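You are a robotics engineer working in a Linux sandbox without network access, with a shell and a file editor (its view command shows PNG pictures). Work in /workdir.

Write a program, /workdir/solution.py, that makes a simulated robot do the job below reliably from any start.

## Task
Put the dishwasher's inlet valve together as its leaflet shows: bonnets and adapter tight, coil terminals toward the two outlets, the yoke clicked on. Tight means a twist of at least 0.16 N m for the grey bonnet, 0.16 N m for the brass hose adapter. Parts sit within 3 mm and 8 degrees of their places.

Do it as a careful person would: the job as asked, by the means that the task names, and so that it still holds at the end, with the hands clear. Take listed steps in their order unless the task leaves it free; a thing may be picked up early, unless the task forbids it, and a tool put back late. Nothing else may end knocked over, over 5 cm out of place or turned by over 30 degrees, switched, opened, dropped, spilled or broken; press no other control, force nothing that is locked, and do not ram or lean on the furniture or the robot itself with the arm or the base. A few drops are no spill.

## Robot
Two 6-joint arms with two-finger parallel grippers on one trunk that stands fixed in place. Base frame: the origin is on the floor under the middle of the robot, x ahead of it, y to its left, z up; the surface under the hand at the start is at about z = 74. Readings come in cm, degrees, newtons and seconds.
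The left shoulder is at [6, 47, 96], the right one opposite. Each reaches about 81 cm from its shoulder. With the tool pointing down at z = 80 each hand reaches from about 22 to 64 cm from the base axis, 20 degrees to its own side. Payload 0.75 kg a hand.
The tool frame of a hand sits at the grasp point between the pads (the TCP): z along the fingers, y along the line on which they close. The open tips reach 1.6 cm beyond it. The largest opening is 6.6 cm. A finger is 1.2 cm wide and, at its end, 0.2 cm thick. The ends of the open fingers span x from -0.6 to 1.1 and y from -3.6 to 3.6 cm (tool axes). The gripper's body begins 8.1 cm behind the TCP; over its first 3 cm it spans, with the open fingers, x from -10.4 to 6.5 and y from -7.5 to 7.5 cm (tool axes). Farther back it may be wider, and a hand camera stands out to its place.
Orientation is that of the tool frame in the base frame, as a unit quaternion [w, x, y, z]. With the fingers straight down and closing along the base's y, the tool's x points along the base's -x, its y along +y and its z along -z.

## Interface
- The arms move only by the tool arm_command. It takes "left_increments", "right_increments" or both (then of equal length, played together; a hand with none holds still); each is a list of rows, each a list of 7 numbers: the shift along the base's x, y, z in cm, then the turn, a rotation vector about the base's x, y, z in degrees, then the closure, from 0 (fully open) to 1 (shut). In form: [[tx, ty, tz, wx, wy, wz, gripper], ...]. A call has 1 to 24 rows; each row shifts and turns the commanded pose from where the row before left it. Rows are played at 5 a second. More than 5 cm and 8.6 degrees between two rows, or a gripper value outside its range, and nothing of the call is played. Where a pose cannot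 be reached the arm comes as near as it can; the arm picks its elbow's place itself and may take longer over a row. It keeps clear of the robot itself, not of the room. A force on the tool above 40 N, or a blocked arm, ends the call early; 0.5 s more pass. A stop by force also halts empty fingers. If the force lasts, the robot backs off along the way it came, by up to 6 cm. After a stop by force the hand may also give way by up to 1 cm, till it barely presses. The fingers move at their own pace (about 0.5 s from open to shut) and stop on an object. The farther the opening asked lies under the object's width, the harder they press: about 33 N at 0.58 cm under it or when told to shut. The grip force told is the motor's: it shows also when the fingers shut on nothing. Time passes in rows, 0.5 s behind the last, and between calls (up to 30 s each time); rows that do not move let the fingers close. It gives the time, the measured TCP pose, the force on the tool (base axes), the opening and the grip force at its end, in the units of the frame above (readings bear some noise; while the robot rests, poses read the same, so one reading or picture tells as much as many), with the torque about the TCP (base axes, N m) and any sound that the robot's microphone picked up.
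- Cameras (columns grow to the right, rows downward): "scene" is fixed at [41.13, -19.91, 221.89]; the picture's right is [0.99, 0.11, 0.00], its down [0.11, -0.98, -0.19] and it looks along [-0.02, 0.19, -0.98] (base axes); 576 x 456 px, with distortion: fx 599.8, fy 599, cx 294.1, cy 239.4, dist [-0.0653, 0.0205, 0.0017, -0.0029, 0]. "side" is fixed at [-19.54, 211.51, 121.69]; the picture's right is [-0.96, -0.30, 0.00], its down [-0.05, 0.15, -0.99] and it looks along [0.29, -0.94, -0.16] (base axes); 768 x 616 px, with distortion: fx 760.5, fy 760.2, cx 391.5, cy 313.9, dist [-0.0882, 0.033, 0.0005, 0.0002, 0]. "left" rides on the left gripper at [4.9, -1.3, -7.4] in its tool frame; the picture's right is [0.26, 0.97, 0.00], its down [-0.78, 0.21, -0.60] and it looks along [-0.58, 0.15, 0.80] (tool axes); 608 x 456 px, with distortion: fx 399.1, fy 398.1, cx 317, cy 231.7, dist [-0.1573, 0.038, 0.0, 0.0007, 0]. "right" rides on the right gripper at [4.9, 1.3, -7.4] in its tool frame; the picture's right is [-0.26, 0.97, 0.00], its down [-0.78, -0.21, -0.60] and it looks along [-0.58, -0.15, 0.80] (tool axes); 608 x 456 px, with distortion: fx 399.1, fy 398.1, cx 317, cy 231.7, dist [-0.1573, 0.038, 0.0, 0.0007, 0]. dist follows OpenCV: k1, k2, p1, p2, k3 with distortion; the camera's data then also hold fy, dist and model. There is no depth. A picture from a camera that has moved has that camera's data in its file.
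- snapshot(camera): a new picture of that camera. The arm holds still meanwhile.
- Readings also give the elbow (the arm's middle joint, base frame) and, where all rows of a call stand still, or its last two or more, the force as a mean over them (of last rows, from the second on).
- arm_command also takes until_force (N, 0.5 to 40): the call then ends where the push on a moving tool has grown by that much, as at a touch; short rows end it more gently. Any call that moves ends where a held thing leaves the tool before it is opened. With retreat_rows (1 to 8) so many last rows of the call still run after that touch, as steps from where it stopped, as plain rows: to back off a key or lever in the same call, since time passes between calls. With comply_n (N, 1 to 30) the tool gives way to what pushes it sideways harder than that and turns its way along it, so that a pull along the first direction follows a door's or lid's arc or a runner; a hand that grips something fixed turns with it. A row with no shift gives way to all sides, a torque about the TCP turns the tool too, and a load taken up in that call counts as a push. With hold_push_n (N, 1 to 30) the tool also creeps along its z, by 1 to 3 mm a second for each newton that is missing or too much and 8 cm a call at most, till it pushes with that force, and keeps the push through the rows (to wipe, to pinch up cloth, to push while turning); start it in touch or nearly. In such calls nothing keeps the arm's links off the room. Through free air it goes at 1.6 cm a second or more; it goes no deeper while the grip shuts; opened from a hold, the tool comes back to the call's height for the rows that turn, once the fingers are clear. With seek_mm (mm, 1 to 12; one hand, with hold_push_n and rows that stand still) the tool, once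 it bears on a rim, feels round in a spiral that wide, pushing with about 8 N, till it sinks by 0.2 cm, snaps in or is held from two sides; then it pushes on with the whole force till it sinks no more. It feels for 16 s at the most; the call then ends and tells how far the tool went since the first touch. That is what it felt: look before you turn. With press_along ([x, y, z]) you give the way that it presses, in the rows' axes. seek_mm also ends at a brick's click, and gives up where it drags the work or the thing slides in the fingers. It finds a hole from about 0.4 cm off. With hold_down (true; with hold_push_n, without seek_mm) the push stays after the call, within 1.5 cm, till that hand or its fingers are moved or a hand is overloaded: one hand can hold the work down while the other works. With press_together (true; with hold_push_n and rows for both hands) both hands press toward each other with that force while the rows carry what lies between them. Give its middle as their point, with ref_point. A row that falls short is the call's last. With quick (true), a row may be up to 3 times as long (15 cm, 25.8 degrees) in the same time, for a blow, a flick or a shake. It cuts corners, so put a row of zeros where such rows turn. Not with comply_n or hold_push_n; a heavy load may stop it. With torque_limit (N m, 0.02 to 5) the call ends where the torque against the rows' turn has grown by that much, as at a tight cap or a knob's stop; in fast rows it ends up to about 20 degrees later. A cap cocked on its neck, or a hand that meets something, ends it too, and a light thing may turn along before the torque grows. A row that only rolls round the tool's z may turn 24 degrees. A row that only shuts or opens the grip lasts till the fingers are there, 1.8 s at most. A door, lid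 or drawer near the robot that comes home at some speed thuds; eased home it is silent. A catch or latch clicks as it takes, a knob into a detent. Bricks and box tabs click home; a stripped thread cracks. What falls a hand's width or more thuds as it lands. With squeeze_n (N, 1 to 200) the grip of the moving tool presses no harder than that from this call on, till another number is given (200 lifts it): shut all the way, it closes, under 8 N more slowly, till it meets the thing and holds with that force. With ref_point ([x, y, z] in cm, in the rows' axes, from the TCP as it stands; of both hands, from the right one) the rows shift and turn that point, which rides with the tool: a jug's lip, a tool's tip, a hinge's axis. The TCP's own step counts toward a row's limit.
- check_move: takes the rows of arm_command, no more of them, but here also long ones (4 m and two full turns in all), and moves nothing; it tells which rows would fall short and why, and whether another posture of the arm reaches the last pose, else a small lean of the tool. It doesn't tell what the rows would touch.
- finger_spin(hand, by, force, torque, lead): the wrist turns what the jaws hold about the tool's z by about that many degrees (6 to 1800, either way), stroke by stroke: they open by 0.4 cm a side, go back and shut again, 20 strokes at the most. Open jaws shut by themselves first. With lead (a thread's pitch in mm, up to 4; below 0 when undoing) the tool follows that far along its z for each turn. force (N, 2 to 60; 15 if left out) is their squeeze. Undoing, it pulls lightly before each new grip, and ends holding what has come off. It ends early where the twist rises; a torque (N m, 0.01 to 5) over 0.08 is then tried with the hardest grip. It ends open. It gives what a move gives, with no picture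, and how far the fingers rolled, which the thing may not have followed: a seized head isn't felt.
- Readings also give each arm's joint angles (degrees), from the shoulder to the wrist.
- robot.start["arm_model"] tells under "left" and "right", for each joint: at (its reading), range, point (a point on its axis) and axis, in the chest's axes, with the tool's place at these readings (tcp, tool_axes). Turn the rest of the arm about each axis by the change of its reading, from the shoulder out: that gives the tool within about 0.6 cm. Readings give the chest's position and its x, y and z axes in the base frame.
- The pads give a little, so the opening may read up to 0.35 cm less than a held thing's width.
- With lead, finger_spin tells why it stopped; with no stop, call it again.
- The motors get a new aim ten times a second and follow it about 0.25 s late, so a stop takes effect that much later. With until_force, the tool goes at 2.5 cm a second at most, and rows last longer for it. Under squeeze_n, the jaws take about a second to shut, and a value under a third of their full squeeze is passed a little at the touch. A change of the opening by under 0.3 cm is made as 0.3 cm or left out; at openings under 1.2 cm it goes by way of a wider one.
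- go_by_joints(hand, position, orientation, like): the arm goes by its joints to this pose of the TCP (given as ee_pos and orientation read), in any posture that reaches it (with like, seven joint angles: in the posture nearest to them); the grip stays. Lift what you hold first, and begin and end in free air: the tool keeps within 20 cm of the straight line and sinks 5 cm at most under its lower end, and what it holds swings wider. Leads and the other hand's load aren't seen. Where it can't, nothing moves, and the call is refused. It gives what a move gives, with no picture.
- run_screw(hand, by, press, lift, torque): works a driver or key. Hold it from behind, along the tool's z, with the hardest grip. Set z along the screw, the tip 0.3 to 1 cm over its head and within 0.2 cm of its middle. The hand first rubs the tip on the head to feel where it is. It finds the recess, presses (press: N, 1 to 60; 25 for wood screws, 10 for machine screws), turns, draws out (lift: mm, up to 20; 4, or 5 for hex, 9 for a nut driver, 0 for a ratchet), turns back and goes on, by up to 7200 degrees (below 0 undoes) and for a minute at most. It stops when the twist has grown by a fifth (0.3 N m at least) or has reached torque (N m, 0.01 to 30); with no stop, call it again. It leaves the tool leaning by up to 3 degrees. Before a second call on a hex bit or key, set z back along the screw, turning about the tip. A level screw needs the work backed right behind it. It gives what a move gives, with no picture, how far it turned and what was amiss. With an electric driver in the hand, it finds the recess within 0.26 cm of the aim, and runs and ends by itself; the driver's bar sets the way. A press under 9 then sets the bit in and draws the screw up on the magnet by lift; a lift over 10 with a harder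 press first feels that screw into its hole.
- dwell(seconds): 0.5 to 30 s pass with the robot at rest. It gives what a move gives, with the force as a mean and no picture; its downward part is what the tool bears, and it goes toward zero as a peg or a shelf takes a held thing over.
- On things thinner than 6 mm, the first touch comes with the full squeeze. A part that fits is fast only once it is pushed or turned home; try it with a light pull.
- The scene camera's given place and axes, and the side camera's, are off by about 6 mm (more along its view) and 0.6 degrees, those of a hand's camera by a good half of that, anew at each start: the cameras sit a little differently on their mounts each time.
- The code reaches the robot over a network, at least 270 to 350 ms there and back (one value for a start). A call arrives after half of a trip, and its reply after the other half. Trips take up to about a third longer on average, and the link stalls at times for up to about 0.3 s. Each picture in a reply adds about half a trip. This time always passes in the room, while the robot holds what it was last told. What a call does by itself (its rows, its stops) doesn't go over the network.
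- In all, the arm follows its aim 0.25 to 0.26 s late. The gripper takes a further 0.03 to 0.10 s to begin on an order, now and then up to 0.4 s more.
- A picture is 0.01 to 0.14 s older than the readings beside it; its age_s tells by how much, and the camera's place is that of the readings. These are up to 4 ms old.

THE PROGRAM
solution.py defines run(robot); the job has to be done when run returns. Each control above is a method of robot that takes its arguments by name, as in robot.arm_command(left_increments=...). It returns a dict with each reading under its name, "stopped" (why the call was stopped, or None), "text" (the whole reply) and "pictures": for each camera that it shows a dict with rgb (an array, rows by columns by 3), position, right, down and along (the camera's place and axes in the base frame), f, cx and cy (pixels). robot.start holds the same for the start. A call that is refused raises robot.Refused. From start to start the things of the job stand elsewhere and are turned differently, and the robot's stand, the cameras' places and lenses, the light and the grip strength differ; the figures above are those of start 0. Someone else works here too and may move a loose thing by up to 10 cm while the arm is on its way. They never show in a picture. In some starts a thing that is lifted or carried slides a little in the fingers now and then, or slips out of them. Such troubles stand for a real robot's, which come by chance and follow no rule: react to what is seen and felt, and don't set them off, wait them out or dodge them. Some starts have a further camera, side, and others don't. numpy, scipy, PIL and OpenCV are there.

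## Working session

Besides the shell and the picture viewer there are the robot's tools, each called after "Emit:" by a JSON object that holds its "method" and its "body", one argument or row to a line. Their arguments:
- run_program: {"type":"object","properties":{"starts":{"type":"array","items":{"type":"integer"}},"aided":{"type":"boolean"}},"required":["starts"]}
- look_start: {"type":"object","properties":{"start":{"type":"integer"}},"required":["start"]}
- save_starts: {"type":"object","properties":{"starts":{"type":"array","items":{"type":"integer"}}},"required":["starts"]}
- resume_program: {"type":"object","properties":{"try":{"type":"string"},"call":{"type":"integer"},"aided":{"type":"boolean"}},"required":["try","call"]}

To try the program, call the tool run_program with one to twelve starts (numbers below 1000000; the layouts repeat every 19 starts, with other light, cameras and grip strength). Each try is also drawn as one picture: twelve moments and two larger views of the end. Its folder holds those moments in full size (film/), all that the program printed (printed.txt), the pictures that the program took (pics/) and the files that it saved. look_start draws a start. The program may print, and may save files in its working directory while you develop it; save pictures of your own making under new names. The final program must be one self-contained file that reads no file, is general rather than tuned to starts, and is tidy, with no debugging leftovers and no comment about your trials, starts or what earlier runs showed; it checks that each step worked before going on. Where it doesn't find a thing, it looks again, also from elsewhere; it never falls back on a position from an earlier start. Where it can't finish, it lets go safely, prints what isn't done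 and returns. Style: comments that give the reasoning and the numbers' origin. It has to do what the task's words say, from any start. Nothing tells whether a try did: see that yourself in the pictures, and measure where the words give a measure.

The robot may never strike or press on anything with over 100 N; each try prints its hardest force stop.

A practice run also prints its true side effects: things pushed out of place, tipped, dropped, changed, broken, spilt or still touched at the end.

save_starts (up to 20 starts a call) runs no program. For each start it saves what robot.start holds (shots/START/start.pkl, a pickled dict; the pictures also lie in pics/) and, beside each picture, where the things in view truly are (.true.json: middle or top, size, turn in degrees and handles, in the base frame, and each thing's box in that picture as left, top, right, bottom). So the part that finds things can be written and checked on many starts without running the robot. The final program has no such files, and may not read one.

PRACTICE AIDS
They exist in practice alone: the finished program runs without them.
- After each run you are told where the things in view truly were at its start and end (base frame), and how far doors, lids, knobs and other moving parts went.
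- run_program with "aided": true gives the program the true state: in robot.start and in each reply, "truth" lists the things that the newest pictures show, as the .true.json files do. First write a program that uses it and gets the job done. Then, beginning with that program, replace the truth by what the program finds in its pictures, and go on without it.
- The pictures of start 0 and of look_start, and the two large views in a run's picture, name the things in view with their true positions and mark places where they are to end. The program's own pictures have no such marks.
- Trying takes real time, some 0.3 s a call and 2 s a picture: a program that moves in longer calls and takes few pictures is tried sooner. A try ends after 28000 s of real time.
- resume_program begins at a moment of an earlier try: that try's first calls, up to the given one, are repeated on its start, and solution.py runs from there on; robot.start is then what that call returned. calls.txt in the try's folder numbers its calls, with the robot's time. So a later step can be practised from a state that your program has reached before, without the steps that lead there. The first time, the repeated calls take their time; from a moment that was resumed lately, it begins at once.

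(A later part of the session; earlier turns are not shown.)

Emit:
{"method": "run_program", "body": {
  "starts": [10,12,13,14,16,18,19,20,22,25,27,36],
  "aided": true
}}

```text
start 10: the program ran to its end; ended at 2467 s after 862 calls; force stops 0; side effects: none; picture: runs/039_start10/film.png
truly, at the start (base frame, cm): inlet valve body middle [43.7, 18.4, 76.5], turned -93.0 degrees; red diaphragm middle [51.7, 1.9, 74.8], turned 60.0 degrees; steel plunger middle [55.6, 6.1, 76.0], turned 74.0 degrees; blue coil middle [31.9, -13.9, 75.5], turned -100.0 degrees; red diaphragm middle [32.0, 20.3, 74.8], turned 101.0 degrees; steel plunger middle [27.9, 26.9, 76.0], turned -25.0 degrees; orange coil middle [32.1, -1.7, 75.5], turned -63.0 degrees; green flow restrictor middle [33.8, 13.6, 74.6], turned -18.0 degrees; yellow strainer middle [38.3, 0.4, 75.0], turned -166.0 degrees; grey bonnet middle [55.1, 17.6, 75.7], turned 123.0 degrees; grey bonnet middle [56.3, 32.6, 75.7], turned 80.0 degrees; black yoke middle [53.4, -13.4, 75.0], turned -163.0 degrees; brass hose adapter middle [45.8, 3.2, 75.9], turned -98.0 degrees; brown starter box inner wall middle [41.1, -21.8, 74.1], turned to 0.0 degrees (shut 90.0, open 0.0); brown starter box wall top middle [41.1, -24.3, 74.1], turned to -0.0 degrees (shut 90.0, open 0.0); brown starter box front wall middle [41.1, -26.9, 74.1], turned to -0.0 degrees (shut 90.0, open 0.0)
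truly, at the end (base frame, cm): inlet valve body middle [46.4, 16.0, 76.5], turned -113.0 degrees; red diaphragm middle [44.1, 13.8, 77.6], turned -58.0 degrees; steel plunger middle [44.0, 13.9, 79.6], turned 160.0 degrees; blue coil middle [45.6, 19.7, 80.1], turned -111.0 degrees; red diaphragm middle [46.4, 19.3, 77.6], turned -40.0 degrees; steel plunger middle [46.4, 19.4, 79.6], turned 168.0 degrees; orange coil middle [43.3, 14.1, 80.1], turned -112.0 degrees; green flow restrictor middle [50.2, 14.5, 77.2], turned -29.0 degrees; yellow strainer middle [50.1, 14.5, 78.9], turned -157.0 degrees; grey bonnet middle [44.0, 13.8, 79.6], turned -48.0 degrees; grey bonnet middle [46.4, 19.3, 79.6], turned -133.0 degrees; black yoke middle [45.2, 16.5, 82.6], turned 67.0 degrees; brass hose adapter middle [50.2, 14.4, 79.9], turned 52.0 degrees; brown starter box right lid wing middle [30.7, -54.9, 74.1], turned to 0.0 degrees (shut 90.0, open 0.0); brown starter box right back ear middle [29.7, -45.7, 74.1], turned to 0.0 degrees (shut 90.0, open 0.0); brown starter box lid middle [41.1, -54.7, 74.1], turned to -0.0 degrees (shut 90.0, open 0.0)
truly, parts that move: brown starter box inner wall turns from 90 (shut) to 0 (open) degrees: 0 at the start, 0 to 0 on the way, 0 at the end; brown starter box wall top turns from 90 (shut) to 0 (open) degrees: -0 at the start, -0 to -0 on the way, -0 at the end; brown starter box front wall turns from 90 (shut) to 0 (open) degrees: -0 at the start, -0 to -0 on the way, -0 at the end; brown starter box right back ear turns from 90 (shut) to 0 (open) degrees: 0 at the start, 0 to 0 on the way, 0 at the end; brown starter box right lid wing turns from 90 (shut) to 0 (open) degrees: 0 at the start, 0 to 0 on the way, 0 at the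 end; brown starter box back wall turns from 90 (shut) to 0 (open) degrees: -0 at the start, -0 to -0 on the way, -0 at the end; brown starter box right front ear turns from 90 (shut) to 0 (open) degrees: -0 at the start, -0 to -0 on the way, -0 at the end; brown starter box right side turns from 90 (shut) to 0 (open) degrees: 0 at the start, 0 to 0 on the way, 0 at the end
[599] Setback: the valve body isn't where it should be.
[862] The valve is put together.
calls 862 pics 190 t 2467.3 cpu 65 MB 240

start 12: the program ran to its end; ended at 3608 s after 1159 calls; force stops 0; side effects: none; picture: runs/039_start12/film.png
truly, at the start (base frame, cm): inlet valve body middle [43.6, 8.6, 76.5], turned 156.0 degrees; red diaphragm middle [35.6, 25.2, 74.8], turned -120.0 degrees; steel plunger middle [51.7, -5.8, 76.0], turned 138.0 degrees; blue coil middle [52.7, -12.2, 75.5], turned 99.0 degrees; red diaphragm middle [59.5, 18.4, 74.8], turned -119.0 degrees; steel plunger middle [61.9, 7.1, 76.0], turned 36.0 degrees; orange coil middle [41.8, -10.5, 75.5], turned -18.0 degrees; green flow restrictor middle [36.5, -19.6, 74.6], turned 162.0 degrees; yellow strainer middle [33.7, -9.9, 75.0], turned 102.0 degrees; grey bonnet middle [44.0, 29.3, 75.7], turned 96.0 degrees; grey bonnet middle [59.4, 12.5, 75.7], turned -172.0 degrees; black yoke middle [63.9, -12.9, 75.0], turned 80.0 degrees; brass hose adapter middle [59.0, -23.2, 75.9], turned 28.0 degrees; brown starter box inner wall middle [46.1, -26.8, 74.1], turned to 0.0 degrees (shut 90.0, open 0.0); brown starter box right front ear middle [34.7, -31.7, 74.1], turned to -0.0 degrees (shut 90.0, open 0.0); brown starter box wall top middle [46.1, -29.3, 74.1], turned to -0.0 degrees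 (shut 90.0, open 0.0)
truly, at the end (base frame, cm): inlet valve body middle [42.0, 13.8, 76.5], turned 171.0 degrees; red diaphragm middle [45.3, 14.7, 77.6], turned -113.0 degrees; steel plunger middle [39.3, 15.7, 79.6], turned 27.0 degrees; blue coil middle [45.3, 15.4, 80.1], turned 172.0 degrees; red diaphragm middle [39.3, 15.7, 77.6], turned 74.0 degrees; steel plunger middle [45.2, 14.7, 79.6], turned -58.0 degrees; orange coil middle [39.4, 16.5, 80.1], turned 173.0 degrees; green flow restrictor middle [41.3, 9.9, 77.2], turned -5.0 degrees; yellow strainer middle [41.3, 9.9, 78.9], turned 143.0 degrees; grey bonnet middle [45.2, 14.7, 79.6], turned -156.0 degrees; grey bonnet middle [39.3, 15.7, 79.6], turned -75.0 degrees; black yoke middle [42.2, 15.2, 82.6], turned 171.0 degrees; brass hose adapter middle [41.4, 9.8, 79.9], turned -114.0 degrees; brown starter box right back ear middle [34.7, -50.7, 74.1], turned to 0.0 degrees (shut 90.0, open 0.0); brown starter box right side middle [34.7, -41.3, 74.1], turned to 0.0 degrees (shut 90.0, open 0.0); brown starter box right lid wing middle [35.7, -59.9, 74.1], turned to 0.0 degrees (shut 90.0, open 0.0)
truly, parts that move: brown starter box inner wall turns from 90 (shut) to 0 (open) degrees: 0 at the start, 0 to 0 on the way, 0 at the end; brown starter box right front ear turns from 90 (shut) to 0 (open) degrees: -0 at the start, -0 to -0 on the way, -0 at the end; brown starter box wall top turns from 90 (shut) to 0 (open) degrees: -0 at the start, -0 to -0 on the way, -0 at the end; brown starter box right back ear turns from 90 (shut) to 0 (open) degrees: 0 at the start, 0 to 0 on the way, 0 at the end; brown starter box right side turns from 90 (shut) to 0 (open) degrees: 0 at the start, 0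 to 0 on the way, 0 at the end; brown starter box right lid wing turns from 90 (shut) to 0 (open) degrees: 0 at the start, 0 to 0 on the way, 0 at the end; brown starter box front wall turns from 90 (shut) to 0 (open) degrees: -0 at the start, -0 to -0 on the way, -0 at the end; brown starter box left front ear turns from 90 (shut) to 0 (open) degrees: -0 at the start, -0 to -0 on the way, -0 at the end
[496] Setback: the plunger didn't enter its seat.
[1159] The valve is put together.
calls 1159 pics 244 t 3607.7 cpu 68 MB 278

start 13: the program ran to its end; ended at 3075 s after 995 calls; force stops 1, the hardest at 40 N; side effects: none; picture: runs/039_start13/film.png
truly, at the start (base frame, cm): inlet valve body middle [44.9, 6.6, 76.5], turned 179.0 degrees; red diaphragm middle [40.7, -5.9, 74.8], turned 140.0 degrees; steel plunger middle [57.5, -4.8, 76.0], turned -153.0 degrees; blue coil middle [39.0, -16.3, 75.5], turned 47.0 degrees; red diaphragm middle [27.1, 3.5, 74.8], turned 29.0 degrees; steel plunger middle [28.9, 17.5, 76.0], turned 175.0 degrees; orange coil middle [48.5, -5.6, 75.5], turned -117.0 degrees; green flow restrictor middle [49.8, 15.7, 74.6], turned 0.0 degrees; yellow strainer middle [35.1, -1.3, 75.0], turned -77.0 degrees; grey bonnet middle [59.0, 15.6, 75.7], turned 7.0 degrees; grey bonnet middle [29.9, 25.3, 75.7], turned 86.0 degrees; black yoke middle [48.8, -16.4, 75.0], turned 130.0 degrees; brass hose adapter middle [30.5, -24.9, 75.9], turned -64.0 degrees; brown starter box inner wall middle [41.1, -31.8, 74.1], turned to 0.0 degrees (shut 90.0, open 0.0); brown starter box wall top middle [41.1, -34.3, 74.1], turned to -0.0 degrees (shut 90.0, open 0.0); brown starter box front wall middle [41.1,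 -36.9, 74.1], turned to -0.0 degrees (shut 90.0, open 0.0)
truly, at the end (base frame, cm): inlet valve body middle [38.9, 9.2, 76.5], turned 159.0 degrees; red diaphragm middle [36.5, 11.5, 77.6], turned 149.0 degrees; steel plunger middle [36.6, 11.6, 79.6], turned -135.0 degrees; blue coil middle [42.4, 10.1, 80.1], turned 159.0 degrees; steel plunger middle [42.2, 9.4, 79.6], turned 82.0 degrees; orange coil middle [36.8, 12.3, 80.1], turned 160.0 degrees; green flow restrictor middle [37.5, 5.4, 77.2], turned -33.0 degrees; grey bonnet middle [36.5, 11.5, 79.6], turned 12.0 degrees; grey bonnet middle [42.2, 9.4, 79.6], turned -58.0 degrees; black yoke middle [39.4, 10.5, 82.6], turned -21.0 degrees; brass hose adapter middle [37.4, 5.4, 79.9], turned 59.0 degrees; brown starter box right side middle [29.7, -46.3, 74.1], turned to 0.0 degrees (shut 90.0, open 0.0); brown starter box right back ear middle [29.7, -55.7, 74.1], turned to 0.0 degrees (shut 90.0, open 0.0); brown starter box middle [41.1, -46.3, 74.1], turned -180.0 degrees; brown starter box back wall middle [41.1, -55.7, 74.1], turned to -0.0 degrees (shut 90.0, open 0.0); brown starter box right front ear middle [29.7, -36.6, 74.1], turned to -0.0 degrees (shut 90.0, open 0.0)
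truly, parts that move: brown starter box inner wall turns from 90 (shut) to 0 (open) degrees: 0 at the start, 0 to 0 on the way, 0 at the end; brown starter box wall top turns from 90 (shut) to 0 (open) degrees: -0 at the start, -0 to -0 on the way, -0 at the end; brown starter box front wall turns from 90 (shut) to 0 (open) degrees: -0 at the start, -0 to -0 on the way, -0 at the end; brown starter box right side turns from 90 (shut) to 0 (open) degrees: 0 at the start, 0 to 0 on the way, 0 at the end; brown starter box right back ear turns from 90 (shut) to 0 (open) degrees: 0 at the start, 0 to 0 on the way, 0 at the end; brown starter box right front ear turns from 90 (shut) to 0 (open) degrees: -0 at the start, -0 to -0 on the way, -0 at the end; brown starter box left front ear turns from 90 (shut) to 0 (open) degrees: -0 at the start, -0 to -0 on the way, -0 at the end; brown starter box back wall turns from 90 (shut) to 0 (open) degrees: -0 at the start, -0 to -0 on the way, -0 at the end
[184] Setback: the adapter isn't where it should be.
[995] The valve is put together.
calls 995 pics 218 t 3074.4 cpu 68 MB 270

start 14: the program ran to its end; ended at 3371 s after 1085 calls; force stops 0; side effects: none; picture: runs/039_start14/film.png
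truly, at the start (base frame, cm): inlet valve body middle [48.3, 15.4, 76.5], turned -169.0 degrees; red diaphragm middle [49.9, 37.0, 74.8], turned 12.0 degrees; steel plunger middle [37.7, -2.6, 76.0], turned 15.0 degrees; blue coil middle [55.6, 1.4, 75.5], turned -81.0 degrees; red diaphragm middle [44.4, 36.2, 74.8], turned -68.0 degrees; steel plunger middle [32.1, 34.3, 76.0], turned 85.0 degrees; orange coil middle [63.8, 11.3, 75.5], turned 29.0 degrees; green flow restrictor middle [55.0, -15.3, 74.6], turned 133.0 degrees; yellow strainer middle [44.4, 31.4, 75.0], turned 68.0 degrees; grey bonnet middle [45.6, -2.2, 75.7], turned -46.0 degrees; grey bonnet middle [68.6, 36.4, 75.7], turned 119.0 degrees; black yoke middle [31.8, -14.3, 75.0], turned 95.0 degrees; brass hose adapter middle [59.2, -5.7, 75.9], turned -63.0 degrees; brown starter box right front ear middle [34.7, -26.7, 74.1], turned to -0.0 degrees (shut 90.0, open 0.0); brown starter box inner wall middle [46.1, -21.8, 74.1], turned to 0.0 degrees (shut 90.0, open 0.0); brown starter box wall top middle [46.1, -24.3, 74.1], turned to -0.0 degrees (shut 90.0, open 0.0)
truly, at the end (base frame, cm): inlet valve body middle [44.3, 16.6, 76.5], turned -177.0 degrees; red diaphragm middle [47.2, 18.1, 77.6], turned -54.0 degrees; steel plunger middle [41.3, 17.7, 79.6], turned 99.0 degrees; blue coil middle [55.6, 1.4, 75.5], turned -81.0 degrees; red diaphragm middle [41.3, 17.8, 77.6], turned -179.0 degrees; steel plunger middle [47.2, 18.1, 79.6], turned -38.0 degrees; orange coil middle [42.7, 32.0, 75.5], turned -105.0 degrees; green flow restrictor middle [44.6, 12.5, 77.2], turned 103.0 degrees; yellow strainer middle [44.6, 12.6, 78.9], turned 34.0 degrees; grey bonnet middle [41.2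, 17.8, 79.6], turned -47.0 degrees; grey bonnet middle [47.2, 18.1, 79.6], turned 39.0 degrees; black yoke middle [31.8, -14.3, 75.0], turned 95.0 degrees; brass hose adapter middle [44.5, 12.6, 79.9], turned 63.0 degrees; brown starter box right back ear middle [34.7, -45.7, 74.1], turned to 0.0 degrees (shut 90.0, open 0.0); brown starter box right lid wing middle [35.7, -54.9, 74.1], turned to 0.0 degrees (shut 90.0, open 0.0); brown starter box right side middle [34.7, -36.3, 74.1], turned to 0.0 degrees (shut 90.0, open 0.0)
truly, parts that move: brown starter box right front ear turns from 90 (shut) to 0 (open) degrees: -0 at the start, -0 to -0 on the way, -0 at the end; brown starter box inner wall turns from 90 (shut) to 0 (open) degrees: 0 at the start, 0 to 0 on the way, 0 at the end; brown starter box wall top turns from 90 (shut) to 0 (open) degrees: -0 at the start, -0 to -0 on the way, -0 at the end; brown starter box right back ear turns from 90 (shut) to 0 (open) degrees: 0 at the start, 0 to 0 on the way, 0 at the end; brown starter box right lid wing turns from 90 (shut) to 0 (open) degrees: 0 at the start, 0 to 0 on the way, 0 at the end; brown starter box right side turns from 90 (shut) to 0 (open) degrees: 0 at the start, 0 to 0 on the way, 0 at the end; brown starter box front wall turns from 90 (shut) to 0 (open) degrees: -0 at the start, -0 to -0 on the way, -0 at the end; brown starter box back wall turns from 90 (shut) to 0 (open) degrees: -0 at the start, -0 to -0 on the way, -0 at the end
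[167] Setback: the restrictor didn't enter its seat.
[184] Setback: the restrictor didn't enter its seat.
[201] Setback: the restrictor didn't enter its seat.
[873] Setback: the bonnet didn't enter its seat.
[1084] Setback: no hand can take the next part.
[1084] Setback: no hand can take the next part.
[1084] Setback: no hand can take the next part.
[1084] Setback: no hand can take the next part.
[1084] Setback: no hand can take the next part.
[1084] Setback: no hand can take the next part.
[1084] Setback: no hand can take the next part.
[1084] Setback: no hand can take the next part.
[1084] Setback: no hand can take the next part.
[1084] Setback: no hand can take the next part.
[1084] Setback: no hand can take the next part.
[1084] Setback: no hand can take the next part.
[1085] Not done: blue coil, orange coil, yoke
calls 1085 pics 235 t 3370.3 cpu 67 MB 266

start 16: the program ran to its end; ended at 2426 s after 803 calls; force stops 0; side effects: none; picture: runs/039_start16/film.png
truly, at the start (base frame, cm): inlet valve body middle [29.5, 11.3, 76.5], turned 32.0 degrees; red diaphragm middle [22.8, 26.2, 74.8], turned -38.0 degrees; steel plunger middle [33.9, 29.6, 76.0], turned 22.0 degrees; blue coil middle [37.5, -12.8, 75.5], turned -42.0 degrees; red diaphragm middle [52.2, 23.2, 74.8], turned -180.0 degrees; steel plunger middle [44.1, 32.0, 76.0], turned 134.0 degrees; orange coil middle [30.4, -4.2, 75.5], turned 8.0 degrees; green flow restrictor middle [45.6, -7.9, 74.6], turned -54.0 degrees; yellow strainer middle [28.3, 25.2, 75.0], turned 144.0 degrees; grey bonnet middle [42.7, 12.8, 75.7], turned 96.0 degrees; grey bonnet middle [59.1, 34.5, 75.6], turned 6.0 degrees; black yoke middle [52.1, 13.6, 75.0], turned -96.0 degrees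; brass hose adapter middle [45.3, 1.0, 75.9], turned 85.0 degrees; brown starter box inner wall middle [36.1, -26.8, 74.1], turned to 0.0 degrees (shut 90.0, open 0.0); brown starter box wall top middle [36.1, -29.3, 74.1], turned to -0.0 degrees (shut 90.0, open 0.0); plunger block middle [42.9, 22.1, 74.8], turned -70.0 degrees
truly, at the end (base frame, cm): inlet valve body middle [29.4, 11.2, 76.5], turned 27.0 degrees; red diaphragm middle [32.6, 11.4, 77.6], turned 62.0 degrees; steel plunger middle [32.6, 11.4, 79.6], turned 4.0 degrees; blue coil middle [27.7, 8.0, 80.1], turned 26.0 degrees; red diaphragm middle [27.4, 8.6, 77.6], turned 136.0 degrees; steel plunger middle [27.3, 8.6, 79.6], turned 69.0 degrees; orange coil middle [33.0, 10.7, 80.1], turned 26.0 degrees; green flow restrictor middle [27.5, 14.8, 77.2], turned 32.0 degrees; yellow strainer middle [27.5, 14.8, 78.9], turned 133.0 degrees; grey bonnet middle [27.3, 8.6, 79.6], turned 106.0 degrees; grey bonnet middle [32.7, 11.4, 79.6], turned -111.0 degrees; black yoke middle [30.0, 10.0, 82.6], turned -153.0 degrees; brass hose adapter middle [27.5, 14.8, 79.9], turned -109.0 degrees; brown starter box right back ear middle [24.7, -50.7, 74.1], turned to 0.0 degrees (shut 90.0, open 0.0); brown starter box back wall middle [36.1, -50.7, 74.1], turned to -0.0 degrees (shut 90.0, open 0.0); brown starter box right lid wing middle [25.7, -59.9, 74.1], turned to 0.0 degrees (shut 90.0, open 0.0)
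truly, parts that move: brown starter box inner wall turns from 90 (shut) to 0 (open) degrees: 0 at the start, 0 to 0 on the way, 0 at the end; brown starter box wall top turns from 90 (shut) to 0 (open) degrees: -0 at the start, -0 to -0 on the way, -0 at the end; brown starter box front wall turns from 90 (shut) to 0 (open) degrees: -0 at the start, -0 to -0 on the way, -0 at the end; brown starter box back wall turns from 90 (shut) to 0 (open) degrees: -0 at the start, -0 to -0 on the way, -0 at the end; brown starter box right back ear turns from 90 (shut) to 0 (open) degrees: 0 at the start, 0 to 0 on the way, 0 at the end; brown starter box right front ear turns from 90 (shut) to 0 (open) degrees: -0 at the start, -0 to -0 on the way, -0 at the end; brown starter box left front ear turns from 90 (shut) to 0 (open) degrees: -0 at the start, -0 to -0 on the way, -0 at the end; brown starter box right lid wing turns from 90 (shut) to 0 (open) degrees: 0 at the start, 0 to 0 on the way, 0 at the end
[803] The valve is put together.
calls 803 pics 186 t 2425.9 cpu 57 MB 243

start 18: the program ran to its end; ended at 2685 s after 913 calls; force stops 0; side effects: none; picture: runs/039_start18/film.png
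truly, at the start (base frame, cm): inlet valve body middle [45.2, 14.0, 76.5], turned -90.0 degrees; red diaphragm middle [53.0, 36.2, 74.8], turned -5.0 degrees; steel plunger middle [29.8, 31.7, 76.0], turned 168.0 degrees; blue coil middle [41.3, -2.6, 75.5], turned 100.0 degrees; red diaphragm middle [34.7, 10.6, 74.8], turned -118.0 degrees; steel plunger middle [45.7, 23.5, 76.0], turned -141.0 degrees; orange coil middle [28.4, 18.3, 75.5], turned 159.0 degrees; green flow restrictor middle [53.3, -7.3, 74.6], turned -69.0 degrees; yellow strainer middle [27.8, 9.0, 75.0], turned -100.0 degrees; grey bonnet middle [58.4, 14.6, 75.7], turned 37.0 degrees; grey bonnet middle [51.1, 25.9, 75.7], turned 120.0 degrees; black yoke middle [32.6, -8.3, 75.0], turned 54.0 degrees; brass hose adapter middle [33.5, -16.8, 75.9], turned 170.0 degrees; brown starter box inner wall middle [41.1, -21.8, 74.1], turned to 0.0 degrees (shut 90.0, open 0.0); brown starter box wall top middle [41.1, -24.3, 74.1], turned to -0.0 degrees (shut 90.0, open 0.0); brown starter box right front ear middle [29.7, -26.6, 74.1], turned to -0.0 degrees (shut 90.0, open 0.0)
truly, at the end (base frame, cm): inlet valve body middle [43.1, 17.2, 76.5], turned -95.0 degrees; red diaphragm middle [41.6, 14.4, 77.6], turned -41.0 degrees; steel plunger middle [41.5, 14.3, 79.6], turned 139.0 degrees; blue coil middle [41.3, 20.3, 80.1], turned -95.0 degrees; red diaphragm middle [42.0, 20.3, 77.6], turned 148.0 degrees; steel plunger middle [42.0, 20.3, 79.6], turned 78.0 degrees; orange coil middle [40.8, 14.4, 80.1], turned -94.0 degrees; green flow restrictor middle [47.2, 16.9, 77.2], turned 7.0 degrees; yellow strainer middle [47.2, 16.9, 78.9], turned -70.0 degrees; grey bonnet middle [41.5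, 14.3, 79.6], turned -129.0 degrees; grey bonnet middle [42.0, 20.3, 79.6], turned 71.0 degrees; black yoke middle [41.8, 17.3, 82.6], turned -95.0 degrees; brass hose adapter middle [47.2, 16.8, 79.9], turned -22.0 degrees; brown starter box right lid wing middle [30.7, -54.9, 74.1], turned to 0.0 degrees (shut 90.0, open 0.0); brown starter box right back ear middle [29.7, -45.7, 74.1], turned to 0.0 degrees (shut 90.0, open 0.0); brown starter box lid middle [41.1, -54.6, 74.1], turned to -0.0 degrees (shut 90.0, open 0.0)
truly, parts that move: brown starter box inner wall turns from 90 (shut) to 0 (open) degrees: 0 at the start, 0 to 0 on the way, 0 at the end; brown starter box wall top turns from 90 (shut) to 0 (open) degrees: -0 at the start, -0 to -0 on the way, -0 at the end; brown starter box right front ear turns from 90 (shut) to 0 (open) degrees: -0 at the start, -0 to -0 on the way, -0 at the end; brown starter box right back ear turns from 90 (shut) to 0 (open) degrees: 0 at the start, 0 to 0 on the way, 0 at the end; brown starter box right lid wing turns from 90 (shut) to 0 (open) degrees: 0 at the start, 0 to 0 on the way, 0 at the end; brown starter box back wall turns from 90 (shut) to 0 (open) degrees: -0 at the start, -0 to -0 on the way, -0 at the end; brown starter box front wall turns from 90 (shut) to 0 (open) degrees: -0 at the start, -0 to -0 on the way, -0 at the end; brown starter box right side turns from 90 (shut) to 0 (open) degrees: 0 at the start, 0 to 0 on the way, 0 at the end
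[913] The valve is put together.
calls 913 pics 206 t 2684.5 cpu 56 MB 242

start 19: the program ran to its end; ended at 12572 s after 5500 calls; force stops 0; side effects: none; picture: runs/039_start19/film.png
truly, at the start (base frame, cm): inlet valve body middle [40.5, 12.3, 76.5], turned -89.0 degrees; red diaphragm middle [31.3, 17.3, 74.8], turned 175.0 degrees; steel plunger middle [28.4, 31.7, 76.0], turned 86.0 degrees; blue coil middle [35.7, -5.3, 75.5], turned -98.0 degrees; red diaphragm middle [24.3, 15.8, 74.8], turned 96.0 degrees; steel plunger middle [29.3, -5.3, 76.0], turned 122.0 degrees; orange coil middle [44.0, 23.2, 75.5], turned -178.0 degrees; green flow restrictor middle [50.4, 14.1, 74.6], turned -44.0 degrees; yellow strainer middle [53.4, 3.7, 75.0], turned 19.0 degrees; grey bonnet middle [55.0, 20.3, 75.7], turned -84.0 degrees; grey bonnet middle [50.5, 29.5, 75.7], turned 150.0 degrees; black yoke middle [44.6, -14.8, 75.0], turned -29.0 degrees; brass hose adapter middle [28.1, 4.6, 75.9], turned 35.0 degrees; plunger block middle [37.5, 28.8, 74.8], turned -95.0 degrees; brown starter box inner wall middle [36.1, -26.8, 74.1], turned to 0.0 degrees (shut 90.0, open 0.0); brown starter box wall top middle [36.1, -29.3, 74.1], turned to -0.0 degrees (shut 90.0, open 0.0)
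truly, at the end (base frame, cm): inlet valve body middle [33.6, 7.3, 76.5], turned 30.0 degrees; red diaphragm middle [31.7, 4.6, 77.6], turned -156.0 degrees; steel plunger middle [31.7, 4.7, 79.6], turned -128.0 degrees; blue coil middle [35.7, -5.3, 75.5], turned -98.0 degrees; red diaphragm middle [36.9, 7.6, 77.6], turned -94.0 degrees; steel plunger middle [36.8, 7.5, 79.6], turned 49.0 degrees; orange coil middle [44.0, 23.2, 75.5], turned -178.0 degrees; green flow restrictor middle [31.5, 10.8, 77.2], turned 59.0 degrees; yellow strainer middle [31.6, 10.8, 78.9], turned 139.0 degrees; grey bonnet middle [36.9, 7.6, 79.5], turned 37.0 degrees; grey bonnet middle [31.7, 4.6, 79.6], turned 32.0 degrees; black yoke middle [44.6, -14.8, 75.0], turned -29.0 degrees; brass hose adapter middle [31.6, 10.8, 79.9], turned -23.0 degrees; brown starter box back wall middle [36.1, -50.7, 74.1], turned to -0.0 degrees (shut 90.0, open 0.0); brown starter box right back ear middle [24.7, -50.7, 74.1], turned to 0.0 degrees (shut 90.0, open 0.0); brown starter box middle [36.1, -41.3, 74.1], turned -180.0 degrees
truly, parts that move: brown starter box inner wall turns from 90 (shut) to 0 (open) degrees: 0 at the start, 0 to 0 on the way, 0 at the end; brown starter box wall top turns from 90 (shut) to 0 (open) degrees: -0 at the start, -0 to -0 on the way, -0 at the end; brown starter box back wall turns from 90 (shut) to 0 (open) degrees: -0 at the start, -0 to -0 on the way, -0 at the end; brown starter box right back ear turns from 90 (shut) to 0 (open) degrees: 0 at the start, 0 to 0 on the way, 0 at the end; brown starter box front wall turns from 90 (shut) to 0 (open) degrees: -0 at the start, -0 to -0 on the way, -0 at the end; brown starter box right front ear turns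 from 90 (shut) to 0 (open) degrees: -0 at the start, -0 to -0 on the way, -0 at the end; brown starter box right side turns from 90 (shut) to 0 (open) degrees: 0 at the start, 0 to 0 on the way, 0 at the end; brown starter box left front ear turns from 90 (shut) to 0 (open) degrees: -0 at the start, -0 to -0 on the way, -0 at the end
[623] Setback: the valve body isn't where it should be.
[685] Setback: the valve body isn't where it should be.
[721] Setback: the valve body isn't where it should be.
[737] Setback: the fingers didn't get down to the adapter.
[1444] Setback: the bonnet doesn't get tight.
[2092] Setback: the bonnet doesn't get tight.
[2773] Setback: the bonnet doesn't get tight.
[3446] Setback: the bonnet doesn't get tight.
[4146] Setback: the bonnet doesn't get tight.
[4829] Setback: the bonnet doesn't get tight.
[5497] Setback: the bonnet doesn't get tight.
[5500] Not done: bonnet, blue coil, orange coil, yoke
calls 5500 pics 423 t 12571.9 cpu 127 MB 241

start 20: the program ran to its end; ended at 3215 s after 1012 calls; force stops 0; side effects: none; picture: runs/039_start20/film.png
truly, at the start (base frame, cm): inlet valve body middle [45.2, 4.0, 76.5], turned -90.0 degrees; red diaphragm middle [36.8, 15.9, 74.8], turned 122.0 degrees; steel plunger middle [47.2, 28.7, 76.0], turned -24.0 degrees; blue coil middle [50.6, -23.0, 75.5], turned -48.0 degrees; red diaphragm middle [56.0, -0.1, 74.8], turned -59.0 degrees; steel plunger middle [41.3, 15.7, 76.0], turned 27.0 degrees; orange coil middle [40.8, -8.3, 75.5], turned 179.0 degrees; green flow restrictor middle [55.1, 7.6, 74.6], turned 70.0 degrees; yellow strainer middle [48.8, 13.6, 75.0], turned 41.0 degrees; grey bonnet middle [48.8, -10.3, 75.7], turned 103.0 degrees; grey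 bonnet middle [28.7, 12.7, 75.7], turned 83.0 degrees; black yoke middle [32.2, -7.8, 75.0], turned -32.0 degrees; brass hose adapter middle [55.4, -13.6, 75.9], turned 1.0 degrees; brown starter box inner wall middle [41.1, -31.8, 74.1], turned to 0.0 degrees (shut 90.0, open 0.0); brown starter box wall top middle [41.1, -34.3, 74.1], turned to -0.0 degrees (shut 90.0, open 0.0); brown starter box front wall middle [41.1, -36.9, 74.1], turned to -0.0 degrees (shut 90.0, open 0.0)
truly, at the end (base frame, cm): inlet valve body middle [34.4, 4.7, 76.5], turned -92.0 degrees; red diaphragm middle [33.1, 7.8, 77.6], turned 120.0 degrees; steel plunger middle [33.2, 7.8, 79.6], turned -77.0 degrees; blue coil middle [32.4, 7.8, 80.1], turned -91.0 degrees; red diaphragm middle [33.0, 1.7, 77.6], turned 40.0 degrees; steel plunger middle [32.9, 1.7, 79.6], turned 15.0 degrees; orange coil middle [32.2, 1.9, 80.1], turned -92.0 degrees; green flow restrictor middle [38.4, 4.5, 77.2], turned 60.0 degrees; yellow strainer middle [38.4, 4.5, 78.9], turned 38.0 degrees; grey bonnet middle [32.9, 1.8, 79.6], turned 23.0 degrees; grey bonnet middle [33.2, 7.8, 79.6], turned -20.0 degrees; black yoke middle [33.1, 4.8, 82.6], turned 88.0 degrees; brass hose adapter middle [38.5, 4.6, 79.9], turned -174.0 degrees; brown starter box right side middle [29.7, -46.3, 74.1], turned to 0.0 degrees (shut 90.0, open 0.0); brown starter box right back ear middle [29.7, -55.7, 74.1], turned to 0.0 degrees (shut 90.0, open 0.0); brown starter box middle [41.1, -46.3, 74.1], turned -180.0 degrees
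truly, parts that move: brown starter box inner wall turns from 90 (shut) to 0 (open) degrees: 0 at the start, 0 to 0 on the way, 0 at the end; brown starter box wall top turns from 90 (shut) to 0 (open) degrees: -0 at the start, -0 to -0 on the way, -0 at the end; brown starter box front wall turns from 90 (shut) to 0 (open) degrees: -0 at the start, -0 to -0 on the way, -0 at the end; brown starter box right side turns from 90 (shut) to 0 (open) degrees: 0 at the start, 0 to 0 on the way, 0 at the end; brown starter box right back ear turns from 90 (shut) to 0 (open) degrees: 0 at the start, 0 to 0 on the way, 0 at the end; brown starter box right front ear turns from 90 (shut) to 0 (open) degrees: -0 at the start, -0 to -0 on the way, -0 at the end; brown starter box back wall turns from 90 (shut) to 0 (open) degrees: -0 at the start, -0 to -0 on the way, -0 at the end; brown starter box left front ear turns from 90 (shut) to 0 (open) degrees: -0 at the start, -0 to -0 on the way, -0 at the end
[588] Setback: the plunger didn't enter its seat.
[1012] The valve is put together.
calls 1012 pics 222 t 3214.4 cpu 66 MB 255

start 22: the program ran to its end; ended at 2853 s after 963 calls; force stops 0; side effects: none; picture: runs/039_start22/film.png
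truly, at the start (base frame, cm): inlet valve body middle [46.3, 6.8, 76.5], turned 89.0 degrees; red diaphragm middle [38.1, 23.7, 74.8], turned -150.0 degrees; steel plunger middle [63.4, 6.6, 76.0], turned 51.0 degrees; blue coil middle [40.4, -10.1, 75.5], turned 43.0 degrees; red diaphragm middle [33.6, 2.8, 74.8], turned 174.0 degrees; steel plunger middle [59.8, 5.7, 76.0], turned 88.0 degrees; orange coil middle [35.5, -19.3, 75.5], turned -175.0 degrees; green flow restrictor middle [50.0, -23.6, 74.6], turned -147.0 degrees; yellow strainer middle [53.5, -11.3, 75.0], turned 115.0 degrees; grey bonnet middle [59.4, 12.8, 75.7], turned -154.0 degrees; grey bonnet middle [57.3, 24.5, 75.7], turned -21.0 degrees; black yoke middle [57.8, -3.6, 75.0], turned 169.0 degrees; brass hose adapter middle [56.8, -18.9, 75.9], turned -20.0 degrees; plunger block middle [44.6, 19.8, 74.8], turned -89.0 degrees; brown starter box right front ear middle [34.7, -36.7, 74.1], turned to -0.0 degrees (shut 90.0, open 0.0); brown starter box inner wall middle [46.1, -31.8, 74.1], turned to 0.0 degrees (shut 90.0, open 0.0)
truly, at the end (base frame, cm): inlet valve body middle [38.6, 7.6, 76.5], turned 73.0 degrees; red diaphragm middle [39.0, 4.3, 77.6], turned -160.0 degrees; steel plunger middle [40.7, 10.0, 79.6], turned 158.0 degrees; blue coil middle [39.7, 4.1, 80.1], turned 72.0 degrees; red diaphragm middle [40.7, 10.1, 77.6], turned 78.0 degrees; steel plunger middle [39.0, 4.2, 79.6], turned -3.0 degrees; orange coil middle [41.4, 9.9, 80.1], turned 74.0 degrees; green flow restrictor middle [34.6, 8.7, 77.2], turned -121.0 degrees; yellow strainer middle [34.6, 8.7, 78.9], turned 135.0 degrees; grey bonnet middle [39.0, 4.3, 79.6], turned -121.0 degrees; grey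 bonnet middle [40.7, 10.1, 79.6], turned 49.0 degrees; black yoke middle [39.9, 7.2, 82.6], turned -107.0 degrees; brass hose adapter middle [34.7, 8.7, 79.9], turned 170.0 degrees; brown starter box right side middle [34.7, -46.3, 74.1], turned to 0.0 degrees (shut 90.0, open 0.0); brown starter box right back ear middle [34.7, -55.7, 74.1], turned to 0.0 degrees (shut 90.0, open 0.0); brown starter box right front ear middle [34.7, -36.7, 74.1], turned to -0.0 degrees (shut 90.0, open 0.0)
truly, parts that move: brown starter box right front ear turns from 90 (shut) to 0 (open) degrees: -0 at the start, -0 to -0 on the way, -0 at the end; brown starter box inner wall turns from 90 (shut) to 0 (open) degrees: 0 at the start, 0 to 0 on the way, 0 at the end; brown starter box right side turns from 90 (shut) to 0 (open) degrees: 0 at the start, 0 to 0 on the way, 0 at the end; brown starter box right back ear turns from 90 (shut) to 0 (open) degrees: 0 at the start, 0 to 0 on the way, 0 at the end; brown starter box wall top turns from 90 (shut) to 0 (open) degrees: -0 at the start, -0 to -0 on the way, -0 at the end; brown starter box front wall turns from 90 (shut) to 0 (open) degrees: -0 at the start, -0 to -0 on the way, -0 at the end; brown starter box left front ear turns from 90 (shut) to 0 (open) degrees: -0 at the start, -0 to -0 on the way, -0 at the end
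[963] The valve is put together.
calls 963 pics 222 t 2853.2 cpu 61 MB 242

start 25: the program ran to its end; ended at 3160 s after 1048 calls; force stops 0; side effects: none; picture: runs/039_start25/film.png
truly, at the start (base frame, cm): inlet valve body middle [54.7, 2.6, 76.5], turned 2.0 degrees; red diaphragm middle [59.0, 17.7, 74.8], turned 56.0 degrees; steel plunger middle [55.0, 37.6, 76.0], turned 25.0 degrees; blue coil middle [30.5, -12.8, 75.5], turned 110.0 degrees; red diaphragm middle [57.6, 32.4, 74.8], turned 16.0 degrees; steel plunger middle [43.8, 12.8, 76.0], turned -105.0 degrees; orange coil middle [40.3, 1.1, 75.5], turned 15.0 degrees; green flow restrictor middle [39.2, 21.3, 74.6], turned 78.0 degrees; yellow strainer middle [34.8, 20.8, 75.0], turned 87.0 degrees; grey bonnet middle [32.3, 6.0, 75.7], turned 5.0 degrees; grey bonnet middle [43.9, 33.3, 75.7], turned -97.0 degrees; black yoke middle [58.5, -12.6, 75.0], turned 140.0 degrees; brass hose adapter middle [52.6, 15.8, 75.9], turned 3.0 degrees; plunger block middle [35.9, 28.7, 74.8], turned -109.0 degrees; brown starter box right front ear middle [29.7, -26.7, 74.1], turned to -0.0 degrees (shut 90.0, open 0.0); brown starter box inner wall middle [41.1, -21.8, 74.1], turned to 0.0 degrees (shut 90.0, open 0.0)
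truly, at the end (base frame, cm): inlet valve body middle [36.1, -8.8, 76.5], turned -3.0 degrees; red diaphragm middle [39.1, -10.4, 77.6], turned 9.0 degrees; steel plunger middle [39.0, -10.3, 79.6], turned -85.0 degrees; blue coil middle [33.1, -10.8, 80.1], turned -3.0 degrees; red diaphragm middle [33.1, -10.1, 77.6], turned -31.0 degrees; steel plunger middle [33.0, -10.1, 79.6], turned -154.0 degrees; orange coil middle [39.0, -11.1, 80.1], turned -3.0 degrees; green flow restrictor middle [36.3, -4.8, 77.2], turned -175.0 degrees; yellow strainer middle [36.3, -4.8, 78.9], turned -98.0 degrees; grey bonnet middle [39.1, -10.3, 79.6], turned 82.0 degrees; grey bonnet middle [33.1, -10.0, 79.6], turned -75.0 degrees; black yoke middle [36.1, -10.2, 82.6], turned -3.0 degrees; brass hose adapter middle [36.3, -4.8, 79.9], turned 87.0 degrees; brown starter box right lid wing middle [30.7, -54.9, 74.1], turned to 0.0 degrees (shut 90.0, open 0.0); brown starter box right back ear middle [29.7, -45.7, 74.1], turned to 0.0 degrees (shut 90.0, open 0.0); brown starter box lid middle [41.1, -54.7, 74.1], turned to -0.0 degrees (shut 90.0, open 0.0)
truly, parts that move: brown starter box right front ear turns from 90 (shut) to 0 (open) degrees: -0 at the start, -0 to -0 on the way, -0 at the end; brown starter box inner wall turns from 90 (shut) to 0 (open) degrees: 0 at the start, 0 to 0 on the way, 0 at the end; brown starter box right back ear turns from 90 (shut) to 0 (open) degrees: 0 at the start, 0 to 0 on the way, 0 at the end; brown starter box right lid wing turns from 90 (shut) to 0 (open) degrees: 0 at the start, 0 to 0 on the way, 0 at the end; brown starter box back wall turns from 90 (shut) to 0 (open) degrees: -0 at the start, -0 to -0 on the way, -0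 at the end; brown starter box wall top turns from 90 (shut) to 0 (open) degrees: -0 at the start, -0 to -0 on the way, -0 at the end; brown starter box front wall turns from 90 (shut) to 0 (open) degrees: -0 at the start, -0 to -0 on the way, -0 at the end; brown starter box right side turns from 90 (shut) to 0 (open) degrees: 0 at the start, 0 to 0 on the way, 0 at the end
[212] Setback: the restrictor didn't enter its seat.
[277] Setback: the strainer didn't enter its seat.
[747] Setback: the bonnet slipped out of the fingers.
[971] Setback: the orange coil slipped out of the fingers.
[1048] The valve is put together.
calls 1048 pics 238 t 3160.0 cpu 81 MB 254

start 27: the program ran to its end; ended at 3576 s after 1153 calls; force stops 0; side effects: none; picture: runs/039_start27/film.png
truly, at the start (base frame, cm): inlet valve body middle [51.2, 8.8, 76.5], turned 4.0 degrees; red diaphragm middle [60.6, 31.8, 74.8], turned 97.0 degrees; steel plunger middle [33.8, 27.2, 76.0], turned -24.0 degrees; blue coil middle [35.7, -16.5, 75.5], turned -55.0 degrees; red diaphragm middle [48.8, 19.7, 74.8], turned -27.0 degrees; steel plunger middle [28.1, 14.6, 76.0], turned 43.0 degrees; orange coil middle [53.4, -10.5, 75.5], turned 126.0 degrees; green flow restrictor middle [38.6, 17.2, 74.6], turned -140.0 degrees; yellow strainer middle [38.7, -10.7, 75.0], turned 111.0 degrees; grey bonnet middle [58.6, 25.0, 75.7], turned 97.0 degrees; grey bonnet middle [50.8, 27.1, 75.7], turned -161.0 degrees; black yoke middle [54.6, -18.8, 75.0], turned -30.0 degrees; brass hose adapter middle [38.6, -5.5, 75.9], turned 14.0 degrees; brown starter box inner wall middle [41.1, -26.8, 74.1], turned to 0.0 degrees (shut 90.0, open 0.0); plunger block middle [44.3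, 27.1, 74.8], turned -93.0 degrees; brown starter box wall top middle [41.1, -29.3, 74.1], turned to -0.0 degrees (shut 90.0, open 0.0)
truly, at the end (base frame, cm): inlet valve body middle [37.3, 7.2, 76.5], turned -6.0 degrees; steel plunger middle [51.3, 3.5, 74.6], turned -102.0 degrees; blue coil middle [34.1, 5.4, 80.1], turned -7.0 degrees; red diaphragm middle [34.2, 6.2, 77.6], turned -57.0 degrees; orange coil middle [40.0, 4.7, 80.1], turned -5.0 degrees; green flow restrictor middle [37.7, 11.2, 77.2], turned -177.0 degrees; yellow strainer middle [37.7, 11.3, 78.9], turned 15.0 degrees; grey bonnet middle [40.1, 5.5, 79.6], turned -75.0 degrees; grey bonnet middle [34.1, 6.2, 79.6], turned 85.0 degrees; black yoke middle [37.1, 5.9, 82.6], turned -6.0 degrees; brass hose adapter middle [37.7, 11.2, 79.9], turned 143.0 degrees; brown starter box right back ear middle [29.7, -50.7, 74.1], turned to 0.0 degrees (shut 90.0, open 0.0); brown starter box back wall middle [41.1, -50.7, 74.1], turned to -0.0 degrees (shut 90.0, open 0.0); brown starter box right lid wing middle [30.7, -59.9, 74.1], turned to 0.0 degrees (shut 90.0, open 0.0); brown starter box right side middle [29.7, -41.3, 74.1], turned to 0.0 degrees (shut 90.0, open 0.0); brown starter box lid middle [41.1, -59.6, 74.1], turned to -0.0 degrees (shut 90.0, open 0.0)
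truly, parts that move: brown starter box inner wall turns from 90 (shut) to 0 (open) degrees: 0 at the start, 0 to 0 on the way, 0 at the end; brown starter box wall top turns from 90 (shut) to 0 (open) degrees: -0 at the start, -0 to -0 on the way, -0 at the end; brown starter box right front ear turns from 90 (shut) to 0 (open) degrees: -0 at the start, -0 to -0 on the way, -0 at the end; brown starter box right back ear turns from 90 (shut) to 0 (open) degrees: 0 at the start, 0 to 0 on the way, 0 at the end; brown starter box right side turns from 90 (shut) to 0 (open) degrees: 0 at the start, 0 to 0 on the way, 0 at the end; brown starter box back wall turns from 90 (shut) to 0 (open) degrees: -0 at the start, -0 to -0 on the way, -0 at the end; brown starter box front wall turns from 90 (shut) to 0 (open) degrees: -0 at the start, -0 to -0 on the way, -0 at the end; brown starter box left front ear turns from 90 (shut) to 0 (open) degrees: -0 at the start, -0 to -0 on the way, -0 at the end
[415] Setback: the diaphragm didn't enter its seat.
[453] Setback: the diaphragm didn't enter its seat.
[486] Setback: the diaphragm didn't enter its seat.
[613] Setback: the plunger isn't where it should be.
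[1049] Setback: the yoke slipped out of the fingers.
[1064] Setback: the fingers didn't get down to the yoke.
[1072] Setback: the fingers didn't get down to the yoke.
[1086] Setback: the fingers didn't close squarely on the yoke.
[1097] Setback: the fingers didn't close squarely on the yoke.
[1107] Setback: the yoke isn't where it should be.
[1153] The valve is put together.
calls 1153 pics 252 t 3575.4 cpu 66 MB 263

start 36: the program ran to its end; ended at 2386 s after 788 calls; force stops 0; side effects: none; picture: runs/039_start36/film.png
truly, at the start (base frame, cm): inlet valve body middle [38.5, 0.6, 76.5], turned -134.0 degrees; red diaphragm middle [30.6, 16.9, 74.8], turned 17.0 degrees; steel plunger middle [48.9, 22.2, 76.0], turned 10.0 degrees; blue coil middle [30.9, -30.4, 75.5], turned 166.0 degrees; red diaphragm middle [58.6, 16.8, 74.8], turned -55.0 degrees; steel plunger middle [47.8, 14.9, 76.0], turned 74.0 degrees; orange coil middle [36.9, -15.0, 75.5], turned 138.0 degrees; green flow restrictor middle [47.2, -10.9, 74.6], turned -18.0 degrees; yellow strainer middle [55.3, -13.3, 75.0], turned 75.0 degrees; grey bonnet middle [52.8, 5.2, 75.7], turned -80.0 degrees; grey bonnet middle [52.0, -2.6, 75.7], turned -159.0 degrees; black yoke middle [55.9, -19.0, 75.0], turned -179.0 degrees; brass hose adapter middle [54.6, -24.1, 75.9], turned 96.0 degrees; plunger block middle [42.4, 15.2, 74.8], turned -94.0 degrees; brown starter box inner wall middle [41.1, -36.8, 74.1], turned to 0.0 degrees (shut 90.0, open 0.0); brown starter box wall top middle [41.1, -39.3, 74.1], turned to -0.0 degrees (shut 90.0, open 0.0)
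truly, at the end (base frame, cm): inlet valve body middle [34.3, -2.4, 76.5], turned -93.0 degrees; red diaphragm middle [33.0, 0.6, 77.6], turned 3.0 degrees; steel plunger middle [33.1, 0.7, 79.6], turned 0.0 degrees; blue coil middle [32.3, 0.7, 80.1], turned -93.0 degrees; red diaphragm middle [32.8, -5.4, 77.6], turned -96.0 degrees; steel plunger middle [32.8, -5.4, 79.6], turned 78.0 degrees; orange coil middle [32.0, -5.4, 80.1], turned -93.0 degrees; green flow restrictor middle [38.3, -2.7, 77.2], turned 2.0 degrees; yellow strainer middle [38.3, -2.6, 78.9], turned 103.0 degrees; grey bonnet middle [32.7, -5.4, 79.6], turned -112.0 degrees; grey bonnet middle [33.1, 0.6, 79.6], turned 105.0 degrees; black yoke middle [32.9, -2.4, 82.6], turned -93.0 degrees; brass hose adapter middle [38.3, -2.6, 79.9], turned -63.0 degrees; brown starter box right side middle [29.7, -51.3, 74.1], turned to 0.0 degrees (shut 90.0, open 0.0); brown starter box middle [41.1, -51.3, 74.1], turned -180.0 degrees; brown starter box right front ear middle [29.7, -41.7, 74.1], turned to -0.0 degrees (shut 90.0, open 0.0)
truly, parts that move: brown starter box inner wall turns from 90 (shut) to 0 (open) degrees: 0 at the start, 0 to 0 on the way, 0 at the end; brown starter box wall top turns from 90 (shut) to 0 (open) degrees: -0 at the start, -0 to -0 on the way, -0 at the end; brown starter box front wall turns from 90 (shut) to 0 (open) degrees: -0 at the start, -0 to -0 on the way, -0 at the end; brown starter box right side turns from 90 (shut) to 0 (open) degrees: 0 at the start, 0 to 0 on the way, 0 at the end; brown starter box right front ear turns from 90 (shut) to 0 (open) degrees: -0 at the start, -0 to -0 on the way, -0 at the end; brown starter box left front ear turns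 from 90 (shut) to 0 (open) degrees: -0 at the start, -0 to -0 on the way, -0 at the end
[410] Setback: the plunger didn't enter its seat.
[788] The valve is put together.
calls 788 pics 183 t 2385.6 cpu 63 MB 268
```

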